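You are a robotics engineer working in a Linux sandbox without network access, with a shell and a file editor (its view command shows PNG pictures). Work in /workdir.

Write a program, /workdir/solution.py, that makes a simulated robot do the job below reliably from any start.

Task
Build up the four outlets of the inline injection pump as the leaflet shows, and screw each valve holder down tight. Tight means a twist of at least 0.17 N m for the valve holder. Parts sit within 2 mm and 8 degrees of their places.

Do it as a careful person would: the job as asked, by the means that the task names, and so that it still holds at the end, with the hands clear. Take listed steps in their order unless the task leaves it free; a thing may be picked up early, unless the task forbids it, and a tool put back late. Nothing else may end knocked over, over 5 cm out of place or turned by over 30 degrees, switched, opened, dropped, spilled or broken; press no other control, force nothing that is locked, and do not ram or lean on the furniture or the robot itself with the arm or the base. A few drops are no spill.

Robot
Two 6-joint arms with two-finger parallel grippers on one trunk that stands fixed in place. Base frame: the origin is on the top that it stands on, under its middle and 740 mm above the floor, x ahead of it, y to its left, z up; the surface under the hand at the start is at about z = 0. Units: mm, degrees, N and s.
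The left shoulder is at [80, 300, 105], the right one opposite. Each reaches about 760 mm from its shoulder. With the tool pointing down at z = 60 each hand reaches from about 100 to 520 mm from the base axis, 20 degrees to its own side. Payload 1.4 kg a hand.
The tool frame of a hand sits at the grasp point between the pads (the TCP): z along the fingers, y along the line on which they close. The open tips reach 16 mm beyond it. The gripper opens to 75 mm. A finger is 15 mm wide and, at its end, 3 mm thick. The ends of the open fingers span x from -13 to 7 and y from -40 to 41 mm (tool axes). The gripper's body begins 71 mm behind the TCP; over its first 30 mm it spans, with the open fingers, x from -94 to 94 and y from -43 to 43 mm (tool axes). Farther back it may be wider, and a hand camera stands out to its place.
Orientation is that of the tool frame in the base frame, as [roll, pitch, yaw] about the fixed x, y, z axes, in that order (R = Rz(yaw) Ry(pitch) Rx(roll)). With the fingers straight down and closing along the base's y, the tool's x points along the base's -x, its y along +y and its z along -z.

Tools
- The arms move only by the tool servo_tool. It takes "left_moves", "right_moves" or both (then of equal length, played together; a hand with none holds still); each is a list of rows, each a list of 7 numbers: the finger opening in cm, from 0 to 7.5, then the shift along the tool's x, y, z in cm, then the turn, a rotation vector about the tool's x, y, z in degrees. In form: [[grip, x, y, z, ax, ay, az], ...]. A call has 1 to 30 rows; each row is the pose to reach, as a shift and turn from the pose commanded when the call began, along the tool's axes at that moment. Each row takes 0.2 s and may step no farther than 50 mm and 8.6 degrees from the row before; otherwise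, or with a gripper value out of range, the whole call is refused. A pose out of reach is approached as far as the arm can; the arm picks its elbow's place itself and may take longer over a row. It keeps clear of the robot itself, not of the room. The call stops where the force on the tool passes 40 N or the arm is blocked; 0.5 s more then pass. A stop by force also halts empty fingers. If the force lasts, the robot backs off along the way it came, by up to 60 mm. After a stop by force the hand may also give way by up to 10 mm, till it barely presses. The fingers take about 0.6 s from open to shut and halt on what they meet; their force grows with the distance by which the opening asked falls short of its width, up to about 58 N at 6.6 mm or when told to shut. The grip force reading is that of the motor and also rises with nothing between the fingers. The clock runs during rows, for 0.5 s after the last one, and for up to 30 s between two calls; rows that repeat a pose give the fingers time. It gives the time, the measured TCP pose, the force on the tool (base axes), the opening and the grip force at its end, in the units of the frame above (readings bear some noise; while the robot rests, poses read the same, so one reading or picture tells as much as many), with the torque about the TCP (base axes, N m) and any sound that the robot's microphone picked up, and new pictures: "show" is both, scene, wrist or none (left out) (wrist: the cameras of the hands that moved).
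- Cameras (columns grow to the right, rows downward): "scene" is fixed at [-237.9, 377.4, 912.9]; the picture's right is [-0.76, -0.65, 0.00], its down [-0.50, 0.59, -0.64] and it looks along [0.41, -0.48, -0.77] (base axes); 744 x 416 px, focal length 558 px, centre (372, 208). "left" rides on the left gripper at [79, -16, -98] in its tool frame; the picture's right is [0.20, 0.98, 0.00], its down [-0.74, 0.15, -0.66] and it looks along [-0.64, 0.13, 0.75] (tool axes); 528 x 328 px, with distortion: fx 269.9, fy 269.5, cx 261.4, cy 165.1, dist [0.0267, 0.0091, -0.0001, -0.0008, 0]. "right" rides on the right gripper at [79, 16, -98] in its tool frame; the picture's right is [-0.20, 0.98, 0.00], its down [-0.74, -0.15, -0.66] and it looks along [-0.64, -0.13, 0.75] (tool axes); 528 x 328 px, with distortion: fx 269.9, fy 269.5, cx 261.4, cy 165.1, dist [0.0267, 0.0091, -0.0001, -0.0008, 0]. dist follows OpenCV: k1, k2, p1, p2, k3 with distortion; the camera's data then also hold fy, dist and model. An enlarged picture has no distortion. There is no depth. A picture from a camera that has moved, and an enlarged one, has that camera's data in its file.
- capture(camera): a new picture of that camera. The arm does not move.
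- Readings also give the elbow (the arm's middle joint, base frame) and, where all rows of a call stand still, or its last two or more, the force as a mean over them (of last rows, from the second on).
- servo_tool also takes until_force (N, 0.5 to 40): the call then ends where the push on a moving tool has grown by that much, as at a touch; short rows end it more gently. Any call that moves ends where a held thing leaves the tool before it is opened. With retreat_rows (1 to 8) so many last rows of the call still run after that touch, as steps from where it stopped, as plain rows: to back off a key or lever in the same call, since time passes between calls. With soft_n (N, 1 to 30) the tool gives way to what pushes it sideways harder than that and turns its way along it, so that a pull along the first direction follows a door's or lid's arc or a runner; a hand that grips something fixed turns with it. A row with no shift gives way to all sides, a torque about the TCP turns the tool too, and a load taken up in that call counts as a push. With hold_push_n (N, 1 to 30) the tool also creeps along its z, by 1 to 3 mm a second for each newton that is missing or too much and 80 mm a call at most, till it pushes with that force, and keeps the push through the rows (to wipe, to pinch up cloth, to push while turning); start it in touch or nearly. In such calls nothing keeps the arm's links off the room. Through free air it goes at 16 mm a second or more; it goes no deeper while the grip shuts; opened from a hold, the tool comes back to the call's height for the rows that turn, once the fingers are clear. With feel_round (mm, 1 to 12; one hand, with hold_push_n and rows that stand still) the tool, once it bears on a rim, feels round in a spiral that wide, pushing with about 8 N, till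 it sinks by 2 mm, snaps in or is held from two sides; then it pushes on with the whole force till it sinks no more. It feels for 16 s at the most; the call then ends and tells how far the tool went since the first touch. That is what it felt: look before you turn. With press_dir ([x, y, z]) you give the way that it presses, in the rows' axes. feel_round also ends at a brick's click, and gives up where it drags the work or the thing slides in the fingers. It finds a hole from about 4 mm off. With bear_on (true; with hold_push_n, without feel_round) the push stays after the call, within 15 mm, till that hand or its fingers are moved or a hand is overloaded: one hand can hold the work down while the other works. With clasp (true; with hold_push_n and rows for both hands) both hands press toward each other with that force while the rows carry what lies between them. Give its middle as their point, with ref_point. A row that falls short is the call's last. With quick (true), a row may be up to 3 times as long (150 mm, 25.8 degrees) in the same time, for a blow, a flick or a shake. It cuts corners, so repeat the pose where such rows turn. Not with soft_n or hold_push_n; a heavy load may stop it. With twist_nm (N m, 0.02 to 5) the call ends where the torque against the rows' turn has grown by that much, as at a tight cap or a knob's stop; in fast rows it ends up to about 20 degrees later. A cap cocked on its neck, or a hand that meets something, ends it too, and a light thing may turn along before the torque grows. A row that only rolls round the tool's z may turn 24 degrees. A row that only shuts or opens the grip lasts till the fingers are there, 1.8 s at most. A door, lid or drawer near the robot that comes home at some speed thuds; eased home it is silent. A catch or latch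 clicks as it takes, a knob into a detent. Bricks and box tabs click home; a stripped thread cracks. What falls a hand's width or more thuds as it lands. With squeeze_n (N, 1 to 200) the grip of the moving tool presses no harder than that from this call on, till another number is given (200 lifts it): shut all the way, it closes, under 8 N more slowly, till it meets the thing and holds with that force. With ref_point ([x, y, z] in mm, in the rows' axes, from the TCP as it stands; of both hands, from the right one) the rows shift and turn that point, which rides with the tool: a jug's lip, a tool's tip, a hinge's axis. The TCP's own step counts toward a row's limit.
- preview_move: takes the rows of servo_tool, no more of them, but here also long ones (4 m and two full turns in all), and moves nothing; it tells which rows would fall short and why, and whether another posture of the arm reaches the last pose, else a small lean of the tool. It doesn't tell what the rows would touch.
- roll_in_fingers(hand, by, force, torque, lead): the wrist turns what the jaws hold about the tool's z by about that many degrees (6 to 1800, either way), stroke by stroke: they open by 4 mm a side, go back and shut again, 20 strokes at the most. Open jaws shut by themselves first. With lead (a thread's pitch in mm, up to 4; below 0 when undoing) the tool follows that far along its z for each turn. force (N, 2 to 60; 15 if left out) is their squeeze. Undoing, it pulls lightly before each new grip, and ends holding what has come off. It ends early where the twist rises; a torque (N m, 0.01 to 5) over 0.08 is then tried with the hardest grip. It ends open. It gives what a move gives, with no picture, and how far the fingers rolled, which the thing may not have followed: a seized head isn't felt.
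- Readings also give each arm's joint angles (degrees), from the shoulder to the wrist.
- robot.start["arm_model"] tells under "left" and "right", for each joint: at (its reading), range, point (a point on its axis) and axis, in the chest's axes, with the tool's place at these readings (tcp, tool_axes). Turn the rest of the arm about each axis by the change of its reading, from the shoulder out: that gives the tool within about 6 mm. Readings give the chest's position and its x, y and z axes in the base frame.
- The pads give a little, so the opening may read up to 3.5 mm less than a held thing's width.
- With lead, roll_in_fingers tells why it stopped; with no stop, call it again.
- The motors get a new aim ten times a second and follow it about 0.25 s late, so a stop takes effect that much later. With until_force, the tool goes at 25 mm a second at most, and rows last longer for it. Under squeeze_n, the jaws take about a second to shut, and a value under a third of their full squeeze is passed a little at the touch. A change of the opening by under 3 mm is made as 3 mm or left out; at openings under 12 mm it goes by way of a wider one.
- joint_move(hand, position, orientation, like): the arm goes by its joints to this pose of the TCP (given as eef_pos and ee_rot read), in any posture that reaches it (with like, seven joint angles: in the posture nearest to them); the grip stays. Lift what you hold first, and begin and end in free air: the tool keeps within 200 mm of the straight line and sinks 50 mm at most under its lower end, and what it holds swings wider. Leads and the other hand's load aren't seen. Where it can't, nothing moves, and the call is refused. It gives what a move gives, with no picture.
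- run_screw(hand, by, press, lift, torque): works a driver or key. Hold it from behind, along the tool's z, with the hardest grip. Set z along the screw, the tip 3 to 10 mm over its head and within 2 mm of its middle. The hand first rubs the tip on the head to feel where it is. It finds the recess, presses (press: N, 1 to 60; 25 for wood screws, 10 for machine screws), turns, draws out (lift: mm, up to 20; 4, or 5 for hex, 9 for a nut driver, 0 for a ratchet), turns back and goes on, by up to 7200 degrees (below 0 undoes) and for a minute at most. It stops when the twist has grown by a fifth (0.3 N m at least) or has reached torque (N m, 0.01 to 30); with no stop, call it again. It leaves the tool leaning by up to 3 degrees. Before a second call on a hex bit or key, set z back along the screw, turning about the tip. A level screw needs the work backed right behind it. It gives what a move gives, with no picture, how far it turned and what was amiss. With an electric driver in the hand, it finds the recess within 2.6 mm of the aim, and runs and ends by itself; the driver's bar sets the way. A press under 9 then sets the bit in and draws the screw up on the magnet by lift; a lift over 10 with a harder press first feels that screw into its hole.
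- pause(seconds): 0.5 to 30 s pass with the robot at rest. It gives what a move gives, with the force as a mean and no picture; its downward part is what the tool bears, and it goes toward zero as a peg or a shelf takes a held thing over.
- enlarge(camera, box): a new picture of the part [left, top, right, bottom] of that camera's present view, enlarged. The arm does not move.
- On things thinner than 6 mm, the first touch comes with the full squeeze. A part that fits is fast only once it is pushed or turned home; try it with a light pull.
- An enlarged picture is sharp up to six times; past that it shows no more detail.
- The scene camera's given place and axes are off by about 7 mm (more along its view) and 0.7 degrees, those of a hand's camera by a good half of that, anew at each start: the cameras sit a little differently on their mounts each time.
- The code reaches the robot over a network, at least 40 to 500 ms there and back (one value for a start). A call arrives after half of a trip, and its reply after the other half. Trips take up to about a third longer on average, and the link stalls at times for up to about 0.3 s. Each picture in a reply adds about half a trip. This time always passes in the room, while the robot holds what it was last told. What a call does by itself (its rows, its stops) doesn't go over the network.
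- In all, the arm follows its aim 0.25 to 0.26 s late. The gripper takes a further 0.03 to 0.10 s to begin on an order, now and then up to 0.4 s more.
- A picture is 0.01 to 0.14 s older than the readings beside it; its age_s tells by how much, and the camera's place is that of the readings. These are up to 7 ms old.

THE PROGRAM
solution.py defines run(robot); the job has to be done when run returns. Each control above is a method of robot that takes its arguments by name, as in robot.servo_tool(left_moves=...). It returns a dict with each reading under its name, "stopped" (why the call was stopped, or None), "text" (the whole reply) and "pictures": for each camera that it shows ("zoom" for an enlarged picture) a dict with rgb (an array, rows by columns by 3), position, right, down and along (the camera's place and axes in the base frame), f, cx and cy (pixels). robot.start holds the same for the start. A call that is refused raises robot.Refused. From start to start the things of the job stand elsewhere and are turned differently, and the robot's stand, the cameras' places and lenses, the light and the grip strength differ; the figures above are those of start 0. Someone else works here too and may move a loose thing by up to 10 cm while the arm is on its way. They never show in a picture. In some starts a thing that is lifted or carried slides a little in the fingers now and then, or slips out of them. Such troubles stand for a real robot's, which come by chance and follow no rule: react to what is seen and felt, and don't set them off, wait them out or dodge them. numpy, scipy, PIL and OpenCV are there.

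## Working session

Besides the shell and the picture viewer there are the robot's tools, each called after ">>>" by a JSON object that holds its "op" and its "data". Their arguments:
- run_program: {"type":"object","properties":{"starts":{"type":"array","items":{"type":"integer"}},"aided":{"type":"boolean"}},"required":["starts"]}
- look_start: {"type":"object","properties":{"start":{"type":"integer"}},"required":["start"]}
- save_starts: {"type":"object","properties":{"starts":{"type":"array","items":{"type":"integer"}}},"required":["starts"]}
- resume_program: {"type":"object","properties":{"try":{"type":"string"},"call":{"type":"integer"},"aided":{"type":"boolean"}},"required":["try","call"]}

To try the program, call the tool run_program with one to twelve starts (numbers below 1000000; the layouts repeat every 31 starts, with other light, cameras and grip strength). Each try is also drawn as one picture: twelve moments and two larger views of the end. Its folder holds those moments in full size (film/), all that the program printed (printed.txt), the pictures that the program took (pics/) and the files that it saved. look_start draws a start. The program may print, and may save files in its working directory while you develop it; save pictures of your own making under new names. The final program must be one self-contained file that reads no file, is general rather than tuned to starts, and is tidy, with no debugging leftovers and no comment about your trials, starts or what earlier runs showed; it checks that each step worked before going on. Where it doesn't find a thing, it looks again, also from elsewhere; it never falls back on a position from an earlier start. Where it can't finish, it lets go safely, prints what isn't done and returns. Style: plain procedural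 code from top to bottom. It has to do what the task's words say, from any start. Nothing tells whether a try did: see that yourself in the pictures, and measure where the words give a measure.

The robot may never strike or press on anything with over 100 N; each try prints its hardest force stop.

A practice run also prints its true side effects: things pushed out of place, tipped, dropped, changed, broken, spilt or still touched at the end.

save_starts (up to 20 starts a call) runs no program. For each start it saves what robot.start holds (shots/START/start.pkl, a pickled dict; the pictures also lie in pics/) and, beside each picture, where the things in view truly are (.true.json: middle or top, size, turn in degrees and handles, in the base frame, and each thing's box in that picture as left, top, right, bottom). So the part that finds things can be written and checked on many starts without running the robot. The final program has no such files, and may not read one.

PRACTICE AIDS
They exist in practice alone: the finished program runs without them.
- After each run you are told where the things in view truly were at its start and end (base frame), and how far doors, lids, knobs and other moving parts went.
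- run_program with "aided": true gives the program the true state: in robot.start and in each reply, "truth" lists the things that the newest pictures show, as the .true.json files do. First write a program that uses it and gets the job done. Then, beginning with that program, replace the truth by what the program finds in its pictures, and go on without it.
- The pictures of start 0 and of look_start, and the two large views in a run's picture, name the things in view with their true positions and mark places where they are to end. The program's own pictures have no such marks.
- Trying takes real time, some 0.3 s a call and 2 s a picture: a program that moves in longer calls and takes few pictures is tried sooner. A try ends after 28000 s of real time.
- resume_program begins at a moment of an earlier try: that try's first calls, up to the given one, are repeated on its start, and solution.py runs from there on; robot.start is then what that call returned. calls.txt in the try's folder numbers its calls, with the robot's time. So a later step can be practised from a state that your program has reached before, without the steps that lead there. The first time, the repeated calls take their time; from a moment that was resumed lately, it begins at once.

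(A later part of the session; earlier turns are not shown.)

```bash
cd /workdir; cat src/d_arm.py src/e_moves.py src/f_looks.py
```

```text
# ---------------------------------------------------------------- the arm's model and its calibration
# The calibration holds six joint offsets, six joint compliances, a twist of the tool and the stand's height and lean.

JOINTS = [0, 1, 3, 4, 5, 6]
EXPECTED = np.r_[[2.5] * 6, 0.01, 0.5, 0.5, 0.8, 0.8, 0.01, 1, 0.5, 1, 0.4, 0.4, 0.4, 1.5, 0.3, 0.3]
PLAY = np.diag(np.square([0.5, 0.5, 0.5, 0.15, 0.15, 0.15]))


def arm_of(hand):
    m, start = S.robot.start['arm_model'][hand], S.robot.start
    return SimpleNamespace(
        hand=hand, chest=from_axes(*start['chest axes'], start['chest position']), zero=np.array(m['at'])[JOINTS],
        axes=unit(np.array(m['axis'])[JOINTS]), points=np.array(m['point'])[JOINTS],
        limits=np.array(m['range'])[JOINTS].T, tool=from_axes(*m['tool_axes'], m['tcp']))


def chain(arm, q):
    """The tool's pose at joint angles q, the joints' points, and the tool's motion for a degree of each joint."""
    T, axes, points = arm.chest, [], []
    for axis, point, angle in zip(arm.axes, arm.points, q - arm.zero):
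        axes.append(T[:3, :3] @ axis)
        points.append(apply(T, point))
        step = pose(turn=axis * angle)
        step[:3, 3] = point - step[:3, :3] @ point
        T = T @ step
    T = T @ arm.tool
    axes, points = np.array(axes), np.array(points)
    return T, points, np.c_[np.radians(np.cross(axes, T[:3, 3] - points)) @ T[:3, :3], axes @ T[:3, :3]].T


def adjoint(T):
    R = T[:3, :3]
    return np.block([[R, np.radians(np.cross(T[:3, 3], R.T).T)], [0 * R, R]])


def true_chain(q):
    """As chain, for where the calibrated working arm truly is; also how that depends on the calibration."""
    T, p, J = chain(S.arm, q)
    axes = J[3:].T @ T[:3, :3].T
    masses = np.array([0, 1.3, 1.0, 0.45, 0.4, 0.7])
    centres = np.vstack([(p[:4] + p[1:5]) / 2, p[5], apply(T, (-43, 0, -90))])
    moment = np.cumsum((masses[:, None] * centres)[::-1], 0)[::-1] - np.cumsum(masses[::-1])[::-1, None] * p
    load = (np.cross(moment, (0, 0, -9.81e-3)) * axes).sum(1)
    T, p, J = chain(S.arm, q + S.cal[:6] + S.cal[6:12] * load)
    T = pose((0, 0, S.cal[18]), (*S.cal[19:21], 0)) @ T @ twist(S.cal[12:18])
    return T, p, J, np.c_[J, J * load, np.eye(6), adjoint(inv(T))[:, 2:5]]


def tool_at(q):
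    return S.fix @ true_chain(q)[0]


def solve(model, goal, q, limits):
    """Joint angles near q at which the model's tool is at the goal, or None."""
    for _ in range(25):
        T, _, J = model(q)[:3]
        error = untwist(inv(T) @ goal)
        if norm(error) < 0.01:
            return q
        step = np.linalg.solve(J.T @ J + 1e-4 * np.eye(6), J.T @ error)
        new = np.clip(q + step * min(1, 30 / np.abs(step).max()), *limits)
        if norm(new - q) < 1e-4:
            break
        q = new
    return None


def joints_for(goal, q=None, margin=1.0):
    """Joint angles that put the working tool truly at the goal, or None."""
    goal = inv(S.fix) @ goal
    if q is None:
        heading = bearing(goal[:3, 3])
        q = np.r_[heading, 15, 80, 60, 90, np.clip(wrap(heading - yaw_of(goal) + 180), -110, 110)]
    return solve(true_chain, goal, q, S.arm.limits + [[margin], [-margin]])


def foot_of(arm):
    return apply(arm.chest, arm.points[0]) * (1, 1, 0)


def bearing(point):
    x, y, _ = point - foot_of(S.arm)
    return np.degrees(np.arctan2(y, x))


def calibrate():
    """Fit the calibration and the poses of pump and board to all sightings of them."""
    n = len(EXPECTED)
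    anchors = list({id(s.anchor): s.anchor for s in S.sightings}.values())
    for _ in range(4):
        H = np.diag(1 / np.square(np.r_[EXPECTED, np.tile([50, 50, 0.7, 20], len(anchors))]))
        pull = -H @ np.r_[S.cal, np.ravel([(0, 0, a.pose[2, 3] - a.height, 0) for a in anchors])]
        for s in S.sightings:
            T, _, _, by_cal = true_chain(s.q)
            k = n + 4 * [a is s.anchor for a in anchors].index(True)
            J = np.zeros((6, len(H)))
            J[:, :n], J[:, k:k + 4] = by_cal, -adjoint(inv(s.tool))[:, (0, 1, 2, 5)]
            error = untwist(inv(T) @ s.anchor.pose @ s.tool)
            W = s.weight / (1 + error @ s.weight @ error / 40)
            H += J.T @ W @ J
            pull += J.T @ W @ error
        x = np.linalg.solve(H, pull)
        S.cal = S.cal + x[:n]
        for a, d in zip(anchors, x[n:].reshape(-1, 4)):
            a.pose = a.pose @ flat(*d)
    S.fix = np.eye(4)


# ---------------------------------------------------------------- moves

def reading(hand):
    T = pose(S.reply[hand + '_eef_pos'])
    T[:3, :3] = Rotation.from_euler('xyz', S.reply[hand + '_ee_rot'], degrees=True).as_matrix()
    return T


def read_joints(arm):
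    """The joint angles, made finer by the reading of the tool's pose."""
    q = np.array(S.reply[arm.hand + '_joint angles'])[JOINTS]
    fine = solve(lambda a: chain(arm, a), reading(arm.hand), q, np.array([q - 3, q + 3]))
    return q if fine is None else fine


def note(reply):
    S.reply = reply
    S.q = read_joints(S.arm)
    S.width = reply[S.arm.hand + '_width']


def tool():
    return tool_at(S.q)


def fingertips():
    return apply(tool(), (0, 0, TIP))


def between(waypoints, mm, degrees, arm=None):
    """Joint angles along the waypoints, in steps no longer than given."""
    steps = []
    for a, b in zip(waypoints, waypoints[1:]):
        poses = [chain(arm or S.arm, q)[0] for q in np.linspace(a, b, 5)]
        size = [untwist(inv(A) @ B) for A, B in zip(poses, poses[1:])]
        n = int(4 * max(max(norm(d[:3]) / mm, norm(d[3:]) / degrees) for d in size)) + 1
        steps += list(np.linspace(a, b, n + 1)[1:])
    return steps


def play(steps, opening=None, arm=None, **options):
    """Run through the joint angles, a row each. A part that gets lost is a trouble, and so is a stop not asked for."""
    arm = arm or S.arm
    if opening is not None:
        S.opening[arm.hand] = opening
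    steps = between([read_joints(arm)] + list(steps), 45, 8.2, arm)
    for k in range(0, len(steps), 30):
        origin = inv(chain(arm, read_joints(arm) if k == 0 else steps[k - 1])[0])
        rows = [[S.opening[arm.hand] / 10, *untwist(origin @ chain(arm, q)[0]) / (10, 10, 10, 1, 1, 1)]
                for q in steps[k:k + 30]]
        asked = {key: value for key, value in options.items() if key != 'show' or k + 30 >= len(steps)}
        note(S.robot.servo_tool(**{arm.hand + '_moves': np.array(rows).tolist()}, **asked))
        if S.held and S.width < S.opening[S.arm.hand] + 2:
            name, S.held = S.held.kind.name, None
            raise RuntimeError(f'a {name} has slipped out of the fingers')
        if S.reply['stopped']:
            need('twist_nm' in options, S.reply['stopped'])
            return


def clamp(width, **options):
    play([S.q] * 3, width - 7, squeeze_n=SQUEEZE, **options)


def let_go(opening, **options):
    S.held = None
    play([S.q] * 3, opening, squeeze_n=200, **options)


def straight(goal, mm=8.0):
    """Joint angles along the straight line to the goal, as far as the arm reaches."""
    steps, start = [S.q], tool()
    d = untwist(inv(start) @ goal)
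    for share in np.linspace(0, 1, int(max(norm(d[:3]) / mm, norm(d[3:]) / 5)) + 2)[1:]:
        q = joints_for(start @ twist(d * share), steps[-1], 0.0)
        if q is None:
            break
        steps.append(q)
    return steps[1:] or steps


def rise(height):
    play(straight(shifted(tool(), height)))


def creep(goal, **options):
    steps = straight(goal, 1.5)
    play(steps + steps[-1:], **options)


def settle(goal, **options):
    """Go to a goal nearby and rock the joints about it ever less, so that friction leaves them on it."""
    q = joints_for(goal, S.q, 0.0)
    need(q is not None, 'a place is out of reach')
    rocking = [q + share * np.array([0.5, 0.4, -0.8, 0.6, 0.8, 0.8]) for share in (1, -0.8, 0.6, -0.4, 0.2)]
    play(straight(goal, 6)[:-1] + rocking + [q], **options)


def leaned(T, angle):
    """The pose with the fingers turned outward, away from the arm's base, about their tips."""
    tips, heading = apply(T, (0, 0, TIP)), np.radians(bearing(T[:3, 3]))
    return pose(tips, angle * np.array([np.sin(heading), -np.cos(heading), 0])) @ pose(-tips) @ T


def within_reach(T, q=None):
    """Joint angles for the pose, leaned as little as need be, or None."""
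    for angle in range(0, 46, 3):
        found = joints_for(leaned(T, angle), q, 3.0)
        if found is not None:
            return found
    return None


# ---------------------------------------------------------------- keeping clear

def pose_of(part):
    return part.anchor.pose @ part.place


def things(spare=None):
    """The pump, the board and the parts whose places are known, as (pose, shape)."""
    return [(a.pose, a.form) for a in (S.pump, S.board)] + [
        (pose_of(p), p.kind.form) for p in S.parts if p.anchor and p is not spare]


def obstacles(spare=None):
    """All that the hand keeps clear of. Behind the work, where the leaflets lean, it does not go at all."""
    back = max([apply(S.board.pose, BOARD.corners)[:, 0].max(), S.pump.pose[0, 3] + 90]
               + [pose_of(p)[0, 3] + 25 for p in S.parts if p.anchor])
    feet = [(flat(*foot_of(arm)[:2]), ARM_FOOT) for arm in (S.arm, S.other)]
    return things(spare) + feet + [(flat(0, 0), TABLE), (flat(0, 0), MAST), (flat(back, 0), LEAFLETS)]


def hand_points(width):
    """Points over the hand, in the tool frame."""
    points = []
    for z in (TIP, 13, 7, 0, -9, -20, -31, -43, -56, -66):
        back = np.interp(-z, (-TIP, 4, 28, 43, 56), (-5.6, -21, -42, -64, -95))
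        for y in (width / 2, width / 2 + np.interp(-z, (-TIP, 5, 66), (3, 6.6, 30))):
            points += [(x, s * y, z) for x in np.linspace(back, 6.5, 4 + int(-back / 12)) for s in (1, -1)]
    points += [(x, y, z) for x in np.linspace(-95, 8, 6) for y in (-43, -15, 15, 43) for z in (-68, -92)]
    points += [np.add(p, (-43, 0, 0)) for z in (-120, -155, -190) for p in polygon(32, z, 6)]
    points += [S.camera[:3, 3] + (3, 0, -12) + s * 18 * axis for axis in np.eye(3) for s in (1, -1)]
    return np.array(points, float)


def clearance(q, points, solids, least):
    """The hand's room at q, as a multiple of what it should have: least at the fingertips, more behind them."""
    T, joints = true_chain(q)[:2]
    p = apply(S.fix @ T, points)
    upper = joints[2] - joints[1]
    along = np.clip((p - joints[1]) @ upper / (upper @ upper), 0, 1)
    room = np.minimum(distances(p, solids), norm(p - joints[1] - np.outer(along, upper), axis=1) - 36)
    return (room / (least + 0.07 * np.clip(12 - points[:, 2], 0, 80))).min()


def route(start, goal, width):
    """The lowest free way between two postures, up, across and down, or None."""
    points, solids, best = hand_points(width), obstacles(), (0.3, None)
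    if S.held:
        points = np.vstack([points, apply(inv(S.hold), S.held.kind.form.corners[::3])])
    ends = [tool_at(q) for q in (start, goal)]
    for height in (0, 45, 60, 80, 100, 130, 160, 185, 205, 225, 245, 265):
        tops = [q if T[2, 3] >= height else within_reach(shifted(T, height - T[2, 3]), q)
                for q, T in zip((start, goal), ends)]
        if any(q is None for q in tops):
            continue
        upright = [q for q in between([start, tops[0]], 14, 8) + between([tops[1], goal], 14, 8)
                   if min(norm(tool_at(q)[:3, 3] - T[:3, 3]) for T in ends) > 12]
        room = min([clearance(q, points, solids, 9) for q in tops[:1] + between(tops, 14, 8)]
                   + [2 * clearance(q, points, solids, 1.5) for q in upright])
        if room > best[0]:
            best = (room + 0.05, [start, *tops, goal])
        if room >= 1:
            break
    return best[1]


def follow(way, opening=None, **options):
    corners = [q for k, q in enumerate(way) if k == 0 or norm(q - way[k - 1]) > 1e-6]
    steps = sum((between([a, b], 30, 7) + [b] for a, b in zip(corners, corners[1:])), [])
    play(steps + way[-1:], opening, **options)


def travel(goal, opening=None, **options):
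    """Go to a pose of the tool, leaned as its reach asks, by the lowest free way."""
    S.fix = np.eye(4)
    q = within_reach(goal)
    way = None if q is None else route(S.q, q, max(S.width, opening or 0))
    need(way, 'there is no free way')
    follow(way, opening, **options)


# ---------------------------------------------------------------- looking with the hand camera

def hand_picture(raw, q, width):
    pic = prepare(raw, tool_at(q) @ S.camera)
    pic.q, pic.width = q, width
    return aim(pic)


def aim(pic):
    """Set the picture's camera, and the fingers in front of it, by the present calibration."""
    T = tool_at(pic.q)
    pic.camera, pic.cover = T @ S.camera, [(T, fingers(pic.width, 1.0))]
    return pic


def pictures(point=None, zoom=3.0):
    """The hand camera's present picture, and an enlarged one round the point."""
    hand = S.arm.hand
    raw = S.reply['pictures'].get(hand) or S.robot.capture(camera=hand)['pictures'][hand]
    pics = [hand_picture(raw, S.q, S.width)]
    if point is not None:
        size = np.array(pics[0].rgb.shape[1::-1])
        middle = np.clip(project(pics[0], point), size / zoom / 2, size - size / zoom / 2)
        corners = np.r_[middle - size / zoom / 2, middle + size / zoom / 2]
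        pics.append(hand_picture(S.robot.enlarge(camera=hand, box=corners.tolist())['pictures']['zoom'], S.q, S.width))
    return pics


def find_fingers(pics):
    """Set where the camera is on the hand, by the fingers' outline in pictures with the same opening."""
    edges = []
    for s in (1, -1):
        y = pics[0].width / 2 + 0.07
        edges += line((5.5, s * y, 15.5), (-5, s * y, 15.5)) + line((-6.5, s * y, 14.3), (-21, s * y, -5.3))
        edges += line((6.43, s * (y + 3.26), 12.5), (6.69, s * (y + 5.87), -2.5))
        edges += line((6.2, s * (y + 0.4), 15.6), (6.5, s * (y + 2.2), 15.9)) * 2
    form = shape(edges, [], step=0.8)
    mean = SimpleNamespace(**vars(pics[0]))
    mean.im = np.percentile([features(pic.rgb, 0.7) for pic in pics], 70, axis=0).astype('f4') * np.float32([1, 0, 0])
    mean.gx, mean.gy = gradients(mean.im)
    mean.camera, mean.cover = S.camera, []
    points, ways = outline(edges, 1.5, np.zeros(3))
    normals = normals_of(mean, points, ways)[1]
    shifts = np.stack(np.meshgrid(*[np.arange(-10, 10.1, 1.0)] * 3), -1).reshape(-1, 3)
    g = contrast(mean, project(mean, points[:, None] + shifts), normals)
    start = pose(shifts[(g / (g + 0.05)).mean(0).argmax()])
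    found = fit([mean], [(start, form)], [], start, (3, 3, 3, 0.2, 0.2, 0.2), (1.5, 1, 1, 0.7, 0.7, 0.7))
    S.camera = inv(found.motion @ start) @ S.camera
    return found.score


def held_thing():
    return [(tool() @ inv(S.hold), S.held.kind.form)] if S.held else []


def locate(pics, anchor, wide=0.0):
    """Correct the tool's pose by the pump or the board in the pictures, searching as wide as given. Gives the fit."""
    own = [p for p in S.parts if p.anchor is anchor is S.board]
    shown = [(anchor.pose, anchor.form)] + [(pose_of(p), p.kind.form) for p in own]
    others = [(pose_of(p), p.kind.form) for p in S.parts if p.anchor and not p.anchor is anchor is S.board]
    others += [(a.pose, a.form) for a in (S.pump, S.board) if a is not anchor] + held_thing()
    T, start = tool_at(pics[0].q), np.eye(4)
    if wide:
        yaws = yaw_of(anchor.pose) + np.arange(-9, 9.1, 1.5)
        start = sweep(pics[:1], anchor.form, anchor.pose[:3, 3], (wide, wide), 2, yaws) @ inv(anchor.pose)
        found = fit(pics, [(start @ P, form) for P, form in shown], others, start @ T, (8, 8, 8, 3, 3, 3),
                    (5, 4, 4, 3, 3, 2, 2, 1.5, 1, 0.7, 0.7))
    else:
        found = fit(pics, shown, others, T, (1.5, 1.5, 1.5, 0.15, 0.15, 0.15), (3, 2, 1.5, 1, 0.7, 0.4))
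    found.good = found.score > 0.35 and found.count > 60
    if found.good:
        S.fix = inv(found.motion @ start) @ S.fix
        spread = inv(found.info + np.eye(6) * 1e-2) * 2 + PLAY
        found.sighting = SimpleNamespace(q=pics[0].q, anchor=anchor, weight=inv(spread),
                                         tool=inv(anchor.pose) @ tool_at(pics[0].q))
        for pic in pics:
            aim(pic)
    return found


def locate_nearer(pics, point):
    """Correct the tool's pose by whichever of pump and board is nearer to the point and shows."""
    for anchor in sorted((S.pump, S.board), key=lambda a: norm(a.pose[:2, 3] - point[:2])):
        if locate(pics, anchor).good:
            break
    return pics


def look(anchor, point, zoom=3.0, learn=False):
    """Pictures round the point, with the tool's pose corrected by the anchor. To learn keeps that for calibrating."""
    pics = pictures(point, zoom)
    if anchor is S.table:
        return locate_nearer(pics, point)
    found = locate(pics, anchor)
    if not found.good:
        found = locate(pics, anchor, 8)
    if not found.good:
        S.moved = anchor
        raise RuntimeError(f'the {anchor.name} is not where it was')
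    if learn:
        S.sightings.append(found.sighting)
    return pics


def viewpoint(point, turn, lean, distance, ahead):
    """The way to where the hand camera sees the point so many degrees ahead of straight along the fingers, or None."""
    points, solids = hand_points(75), obstacles()
    for more, farther in ((0, 0), (8, 0), (0, 25), (16, 0), (8, 25), (24, 0), (16, 30), (32, 0), (24, 50), (40, 20)):
        T = flat(0, 0, 0, bearing(point)) @ pose(turn=(0, -lean - more, 0)) @ flat(0, 0, 0, turn) @ FLIP
        ray = apply(pose(turn=(0, -ahead, 0)), (0, 0, distance + farther))
        T[:3, 3] = point - apply(T, S.camera[:3, 3] + ray)
        q = joints_for(T, None, 3.0)
        if q is not None and clearance(q, points, solids, 15) >= 1:
            return route(S.q, q, 75)
    return None


def views_of(point, ways, count=4, zoom=None, ahead=27):
    """The pictures of the point from those of the ways (turn, lean, distance) that the arm can take, up to count."""
    views = []
    for turn, lean, distance in ways:
        S.fix = np.eye(4)
        way = viewpoint(point, turn, lean, distance, ahead) if len(views) < count else None
        if way:
            follow(way, None if S.held else 75, show='wrist')
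            views.append(pictures(point, zoom) if zoom else pictures())
    return views


def register(views, point):
    """Set the cameras of several views as well as the pump or the board in them allows."""
    for pics in views:
        S.fix = np.eye(4)
        locate_nearer([aim(pic) for pic in pics], point)
    S.fix = np.eye(4)
    return views


def middle_of(k, T):
    return apply(T, (0, 0, k.height / 2))


def refit(pics, part, T, sigma, reaches):
    """Fit a part that is not held, starting from pose T. The motions are along level axes through its middle."""
    found = fit(pics, [(T, part.kind.form)], things(part), pose(middle_of(part.kind, T)), sigma, reaches)
    found.pose = found.motion @ T
    return found


def check_hold(pics):
    """See whether the held part has slid or turned in the fingers, and go by that from now on."""
    k, T = S.held.kind, tool() @ inv(S.hold)

    def fit_from(slide, sigma):
        start = T @ pose((0, 0, k.waist)) @ twist(slide) @ pose((0, 0, -k.waist))
        found = fit(pics, [(start, k.form)], things(), start @ pose((0, 0, k.waist)), sigma, (2, 1.5, 1, 0.6, 0.4))
        found.pose = found.motion @ start
        return found

    best = fit_from(np.zeros(6), (0.6, 0.3, 0.6, 0.5, 1.5, 2))
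    if best.score < 0.5:
        slides = [(x, 0, z, 0, pivot, 0) for x in (-3, 0, 3) for z in (-5, -2.5, 0, 2.5) for pivot in (-12, 0, 12)]
        other = max((fit_from(slide, (2, 0.3, 2, 1, 6, 8)) for slide in slides), key=lambda found: found.score)
        best = other if other.score > best.score + 0.1 else best
    change = untwist(inv(T) @ best.pose)
    if best.score > 0.4 and (norm(change[:3]) > 1.2 or norm(change[3:5]) > 3):
        S.hold = inv(best.pose) @ tool()
```

```bash
cd /workdir; cat src/g_survey.py src/h_plan.py
```

```text
# ---------------------------------------------------------------- finding the work

def kind(name, form, height, home, width, waist, bite, gates, release, seat, rests, slack):
    """home: the row on the board and the height of the foot there.
    width, waist, bite: the fingers close on that width at that height, and their tips reach so far beyond it.
    gates, release, seat: the foot's heights over the pump where it may catch, where it is let go and where it sits.
    rests: the leans at which it rests on a flat top. slack: the lean from which it falls back on its foot."""
    return SimpleNamespace(**locals(), reversible=form is WASHER or form is SPRING)


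KINDS = [kind('pump barrel', BARREL, 47.3, (-78, 12), 22, 43, 5, (0, -22.5), -34, -60, (0, 85.4, 180), 3),
         kind('delivery valve', VALVE, 22.3, (-22, 12), 14, 11.3, 4.3, (0,), -5.5, -12.7, (0, 109), 28),
         kind('copper washer', WASHER, 2, (30, 20), 22, 1, 1.5, (9.5, 3.5), 0.6, -8.5, (0,), 45),
         kind('valve spring', SPRING, 19, (80, 12), 11.5, 13, 5, (9.5,), 4, 3.3, (0, 90), 14),
         kind('valve holder', HOLDER, 47, None, 22, 27, 5, (22, 3.5), 1.5, -7, (0, 90), 10)]
SQUEEZE = 35


def bore(i, z=0.0, yaw=0.0):
    return S.pump.pose @ flat(BORES[i], 0, z, yaw)


def scene_pictures():
    """The scene camera's view, in four enlarged pieces."""
    h, w = S.robot.start['pictures']['scene']['rgb'].shape[:2]
    boxes = [[x * w, y * h, (x + 0.53) * w, (y + 0.53) * h] for x in (0, 0.47) for y in (0, 0.47)]
    return [prepare(S.robot.enlarge(camera='scene', box=b)['pictures']['zoom']) for b in boxes]


def spot(pics, anchor, centre, half, yaws):
    """Set the pump's or the board's rough pose from the pictures."""
    T = sweep(pics, anchor.form, np.r_[centre[:2], anchor.height], half, 3, yaws)
    found = fit(pics, [(T, anchor.form)], [], T, (5, 5, 0.1, 0.5, 0.5, 3), (5, 4, 3))
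    anchor.pose = level(found.motion @ T, anchor.height)


def face_pump(pics):
    """Turn the pump's pose round if its governor, which has the colour of its top, shows at the other end."""
    top, governor = grid((0, 0), (100, 0), 50, 0)[0], grid((-128, 0), (10, 20), 5, -15).reshape(-1, 3)
    poses, misfits = [S.pump.pose, S.pump.pose @ flat(0, 0, 0, 180)], []
    for T in poses:
        misfit = [1.0]
        for pic in pics:
            a, b = (p[in_view(pic, p) & ~hidden(p, pic.camera[:3, 3], pic.cover)]
                    for p in (apply(T, top), apply(T, governor)))
            if len(a):
                misfit += list(norm((colours(pic, b) - np.median(colours(pic, a), 0)) * (0.3, 1, 1), axis=1))
        misfits.append(np.mean(np.minimum(misfit, 0.4)))
    S.pump.pose = poses[np.argmin(misfits)]


def overviews(anchor):
    point = anchor.pose[:3, 3] + (-15, 0, 0)
    ways = [(-60, 0, 290), (0, 14, 290), (0, -8, 250), (60, 0, 290)] if anchor is S.board else [
        (-65, 0, 230), (0, 14, 230), (0, 0, 200), (65, 0, 230)]
    return [(anchor, view[0]) for view in views_of(point, ways)]


def measure(seen):
    """Calibrate on pictures of the pump and the board, given as (anchor, picture)."""
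    earlier = S.sightings
    for wide in (45, 12):
        S.sightings = list(earlier)
        for anchor, pic in seen:
            S.fix = np.eye(4)
            found = locate([aim(pic)], anchor, wide)
            if found.good:
                S.sightings.append(found.sighting)
        calibrate()
    for anchor, _ in seen:
        need(sum(s.anchor is anchor for s in S.sightings) > 1, f'the {anchor.name} was not found')


def find_again(anchor):
    """Find the pump or the board after it has been moved."""
    former = SimpleNamespace(**vars(anchor))
    for s in S.sightings:
        if s.anchor is anchor:
            s.anchor = former
    yaws = yaw_of(anchor.pose) + np.arange(-45, 46, 3.0)
    spot([pic for _, pic in overviews(anchor)] + scene_pictures(), anchor, anchor.pose[:3, 3], (130, 130), yaws)
    measure(overviews(anchor))


def choose_arm(hand):
    S.arm, S.other = arm_of(hand), arm_of('left' if hand == 'right' else 'right')
    raw = S.robot.start['pictures'][hand]
    note(S.robot.start)
    S.camera = inv(reading(hand)) @ from_axes(raw['right'], raw['down'], raw['along'], raw['position'])


def make_room():
    """Draw the working hand back from the leaflets, and the other one aside if it is near the board."""
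    play(between([S.q, within_reach(pose((-100, 0, 50)) @ tool(), S.q)], 25, 6))
    q, T = read_joints(S.other), reading(S.other.hand)
    if abs(T[1, 3] - S.board.pose[1, 3]) < 400:
        for shift in ((-130, 0, 60), (-130, 110 * np.sign(T[1, 3]), 60)):
            goal = solve(lambda a: chain(S.other, a), pose(shift) @ T, q, S.other.limits)
            if goal is not None:
                play(between([read_joints(S.other), goal], 25, 6, S.other), arm=S.other)


def survey():
    """Find the pump and the board, and calibrate the arm and its camera on them."""
    pics = scene_pictures()
    for anchor in (S.pump, S.board):
        spot(pics, anchor, (300, 0), (250, 820), np.arange(0, 360, 4.0))
    face_pump(pics)
    if S.pump.pose[1, 3] > 0:
        choose_arm('left')
    make_room()
    seen = overviews(S.board) + overviews(S.pump)
    find_fingers([pic for _, pic in seen])
    measure(seen)
    map_table([aim(pic) for _, pic in seen])


def begin(robot):
    S.robot, S.cal, S.fix, S.held, S.sightings = robot, np.zeros(len(EXPECTED)), np.eye(4), None, []
    S.opening, S.bare, S.taken, S.moved = {'left': 75, 'right': 75}, False, False, None
    choose_arm('right')
    S.table = SimpleNamespace(name='table', pose=np.eye(4))
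    S.pump = SimpleNamespace(name='pump', form=PUMP, height=PUMP_TOP, pose=None)
    S.board = SimpleNamespace(name='parts board', form=BOARD, height=0.0, pose=None)
    S.parts = [SimpleNamespace(kind=k, anchor=k.home and S.board, place=k.home and flat(k.home[0], v, k.home[1]),
                               bore=None, tight=False, misses=0) for k in KINDS for v in COLUMNS]


# ---------------------------------------------------------------- the bare table

CELL = 5.0
CELLS = grid((200, 0), (350, 850), CELL, 0)


def map_table(pics):
    """Mark where the pictures show bare table, and where they show only something else."""
    places, shown = CELLS.reshape(-1, 3), []
    for pic in pics:
        eye = pic.camera[:3, 3]
        seen = in_view(pic, places) & (norm(places - eye, axis=1) < 2.2 * eye[2])
        seen[seen] = ~hidden(places[seen] + (0, 0, 1), eye, things() + pic.cover)
        uv = project(pic, CELLS)
        rough = cv2.dilate(np.sqrt((pic.gx ** 2 + pic.gy ** 2).sum(2)), None)
        shown.append((seen.reshape(CELLS.shape[:2]), sample(cv2.blur(pic.im, (3, 3)), uv), sample(rough, uv)))
    if S.bare is False:
        near = distances(places, things()).reshape(CELLS.shape[:2]) < 50
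        S.beige = np.median(np.vstack([colour[seen & near] for seen, colour, _ in shown]), 0)
    for seen, colour, rough in shown:
        plain = (norm((colour - S.beige) * (0.08, 1, 1), axis=2) < 0.09) & (rough < 0.05)
        S.bare, S.taken = S.bare | seen & plain, S.taken | seen & ~plain


def over_clutter(points):
    """Whether any of the points is low over a part of the table that is not bare."""
    cells = np.round((points[points[:, 2] < 40, :2] - CELLS[0, 0, :2]) / CELL).astype(int)
    clutter = cv2.morphologyEx((S.taken & ~S.bare).astype('u1'), cv2.MORPH_OPEN, np.ones((3, 3)))
    return clutter[cells[:, 1].clip(0, len(clutter) - 1), cells[:, 0].clip(0, len(clutter[0]) - 1)].any()


def free_spots(count):
    """Places on the bare table, in easy reach and with room about them, the best first."""
    bare = cv2.morphologyEx(S.bare.astype('u1'), cv2.MORPH_CLOSE, np.ones((2, 2)))
    room = cv2.distanceTransform(bare, cv2.DIST_L2, 3) * CELL
    reach = norm(CELLS - foot_of(S.arm), axis=2)
    usable = (room > 22) & (reach > 150) & (reach < 400)
    solids = [(T, form) for T, form in obstacles() if form is not TABLE]
    if usable.any():
        room[usable] = np.minimum(room[usable] + 10, distances(CELLS[usable] + (0, 0, 5), solids))
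    merit, spots = np.where(usable & (room > 30), room - np.abs(reach - 240) / 5, -np.inf), []
    while len(spots) < count and merit.max() > -np.inf:
        spots.append(CELLS[np.unravel_index(merit.argmax(), merit.shape)])
        merit[norm(CELLS - spots[-1], axis=2) < 45] = -np.inf
    return spots


# ---------------------------------------------------------------- planning grips
# A hold is the tool's pose in the frame of the part between the fingers. The fingers close along the part's y and may
# be tilted about that line: for reach, or to take up a part that lies.

TILTS = [0] + [s * tilt for tilt in (4, 8, 12, 16, 20, 25, 30, 36, 42, 48, 55, 63, 72, 85, 100, 115, 130, 150)
               for s in (1, -1)]
NO_WAY = (np.inf, None)


def cheapest(options):
    return min(options, key=lambda option: option[0], default=NO_WAY)


def hold_of(k, tilt, share=1.0):
    """The hold at a tilt and with a share of the full bite, and the width there. From the side, a valve is taken by
    its flange."""
    waist, width = (2.2, 22) if k.form is VALVE and abs(tilt) > 30 else (k.waist, k.width)
    return pose((0, 0, waist), (0, -tilt, 0)) @ FLIP @ pose((-0.4, 0, share * k.bite - TIP)), width


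def cost_of(T, rises, points, solids):
    """How awkward the tool's pose and the rises above it are; infinite if out of reach or without room."""
    if T[2, 2] > -0.4 or abs(wrap(bearing(T[:3, 3]) - yaw_of(T) + 180)) > 135:
        return np.inf
    if distances(apply(shifted(T, rises[0]), points[::3]), solids).min() < 0:
        return np.inf
    q, room = None, 2.5
    for height in rises:
        q = joints_for(shifted(T, height), q, 3.0)
        room = 0 if q is None else min(room, clearance(q, points, solids, 0.8))
        if room < 0.55:
            return np.inf
    return 10 / room ** 2 + (q[5] / 100) ** 2


def grips(k, P, solids, most_tilt=180):
    """The ways to take a part at pose P, the straightest first: cost, turn of the part's frame, hold and width."""
    lean = lean_of(P)
    yaws = np.arange(0, 360, 60.0 if k.form is HOLDER and lean < 30 else 10.0)
    turns = [flat(0, 0, 0, yaw + np.degrees(np.arctan2(P[2, 1], P[2, 0])) * (lean >= 30)) for yaw in yaws]
    if k.reversible and lean > 60:
        turns += [pose((0, 0, k.height)) @ FLIP @ turn for turn in turns]
    turns = [turn for turn in turns if abs((P @ turn)[2, 1]) < 0.55]
    for tilt in [tilt for tilt in TILTS if abs(tilt) <= most_tilt]:
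        for share in (1.0, 0.6, 0.25):
            hold, width = hold_of(k, tilt, share)
            points = hand_points(width + (11 if k.form is HOLDER else 8))
            cost, turn = cheapest((cost_of(P @ turn @ hold, (1, 15, 36)[:2 + (k.form is BARREL)], points, solids)
                                   + 30 * (P @ turn)[2, 1] ** 2, turn) for turn in turns)
            if cost < np.inf:
                yield cost + abs(tilt) / 3 + 8 * (1 - share), turn, hold, width
                break


def lowest_finger(hold):
    points = apply(hold, hand_points(22))
    return points[norm(points[:, :2], axis=1) < 32, 2].min()


def release_height(k, hold):
    return max(k.release, 0.4 - lowest_finger(hold))


def swing(i, hold, solids):
    """The longest row of yaws, falling, through which the hand can turn a holder in bore i."""
    points, rows = hand_points(33), [[]]
    for yaw in bearing(bore(i)[:3, 3]) - yaw_of(S.pump.pose) + np.arange(130, -131, -10):
        if cost_of(bore(i, 0, yaw) @ hold, (-6, 3), points, solids) < np.inf:
            rows[-1].append(yaw)
        else:
            rows.append([])
    return max(rows, key=len)


def into_bore(k, hold, i, solids):
    """The cost and the best yaw for setting a part that is held so into bore i."""
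    release, points = release_height(k, hold), hand_points(k.width + 8)
    if release > k.gates[-1] - 1.5:
        return NO_WAY
    if k.form is HOLDER:
        yaws = swing(i, hold, solids)
        likings = [(yaw, max(0, 120 - yaw + yaws[-1]) / 10) for yaw in yaws[:-6]]
    else:
        likings = [(yaw, (wrap(yaw - 90) / 60) ** 2) for yaw in range(0, 360, 10)]
    return cheapest((cost_of(bore(i, 0, yaw) @ hold, (release + 1.2, k.gates[0] + 7), points, solids) + liking, yaw)
                    for yaw, liking in likings)


def places_aside(k, hold, leans, solids):
    """The poses on the bare table at which a part that is held so can be set down at one of the leans."""
    points, spots = hand_points(32), free_spots(8)
    for lean in np.copysign(leans, hold[0, 2]):
        for place in spots:
            poses = [pose(place) @ resting(k, lean, heading) for heading in range(0, 360, 15)]
            costs = [cost_of(P @ hold, (1.5, 25), points, solids) for P in poses]
            for n in np.argsort(costs):
                if costs[n] < np.inf and not over_clutter(apply(poses[n] @ hold, points)):
                    yield poses[n]


def place_to_stand(k, hold, solids):
    return next(places_aside(k, hold, (0, k.slack / 2, k.slack), solids), None)


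def place_to_lie(k, hold, solids):
    """A place to lay the part down from which it can be taken up so as to stand it."""
    for P, _ in zip(places_aside(k, hold, k.rests[1:2], solids), range(30)):
        for _, _, next_hold, _ in grips(k, P, solids, 50 + k.slack):
            if place_to_stand(k, next_hold, solids) is not None:
                return P
    return None


def plan(part, i):
    """How to grip the part so that it goes into bore i, or else so that it can be set down to be gripped anew."""
    k, solids, best, options = part.kind, obstacles(part), NO_WAY, []
    for cost, *grip in grips(k, pose_of(part), solids):
        tilt = lean_of(grip[1] @ FLIP)
        if best[0] < 5 + tilt / 3:
            break
        options.append((cost, grip))
        if tilt < 60:
            best = cheapest([best, (cost + into_bore(k, grip[1], i, solids)[0], grip)])
    if best[0] < np.inf:
        return best[1]
    for place_for in (place_to_stand, place_to_lie):
        for _, grip in sorted(options, key=lambda option: option[0])[:6]:
            if place_for(k, grip[1], solids) is not None:
                return grip
    return None
```

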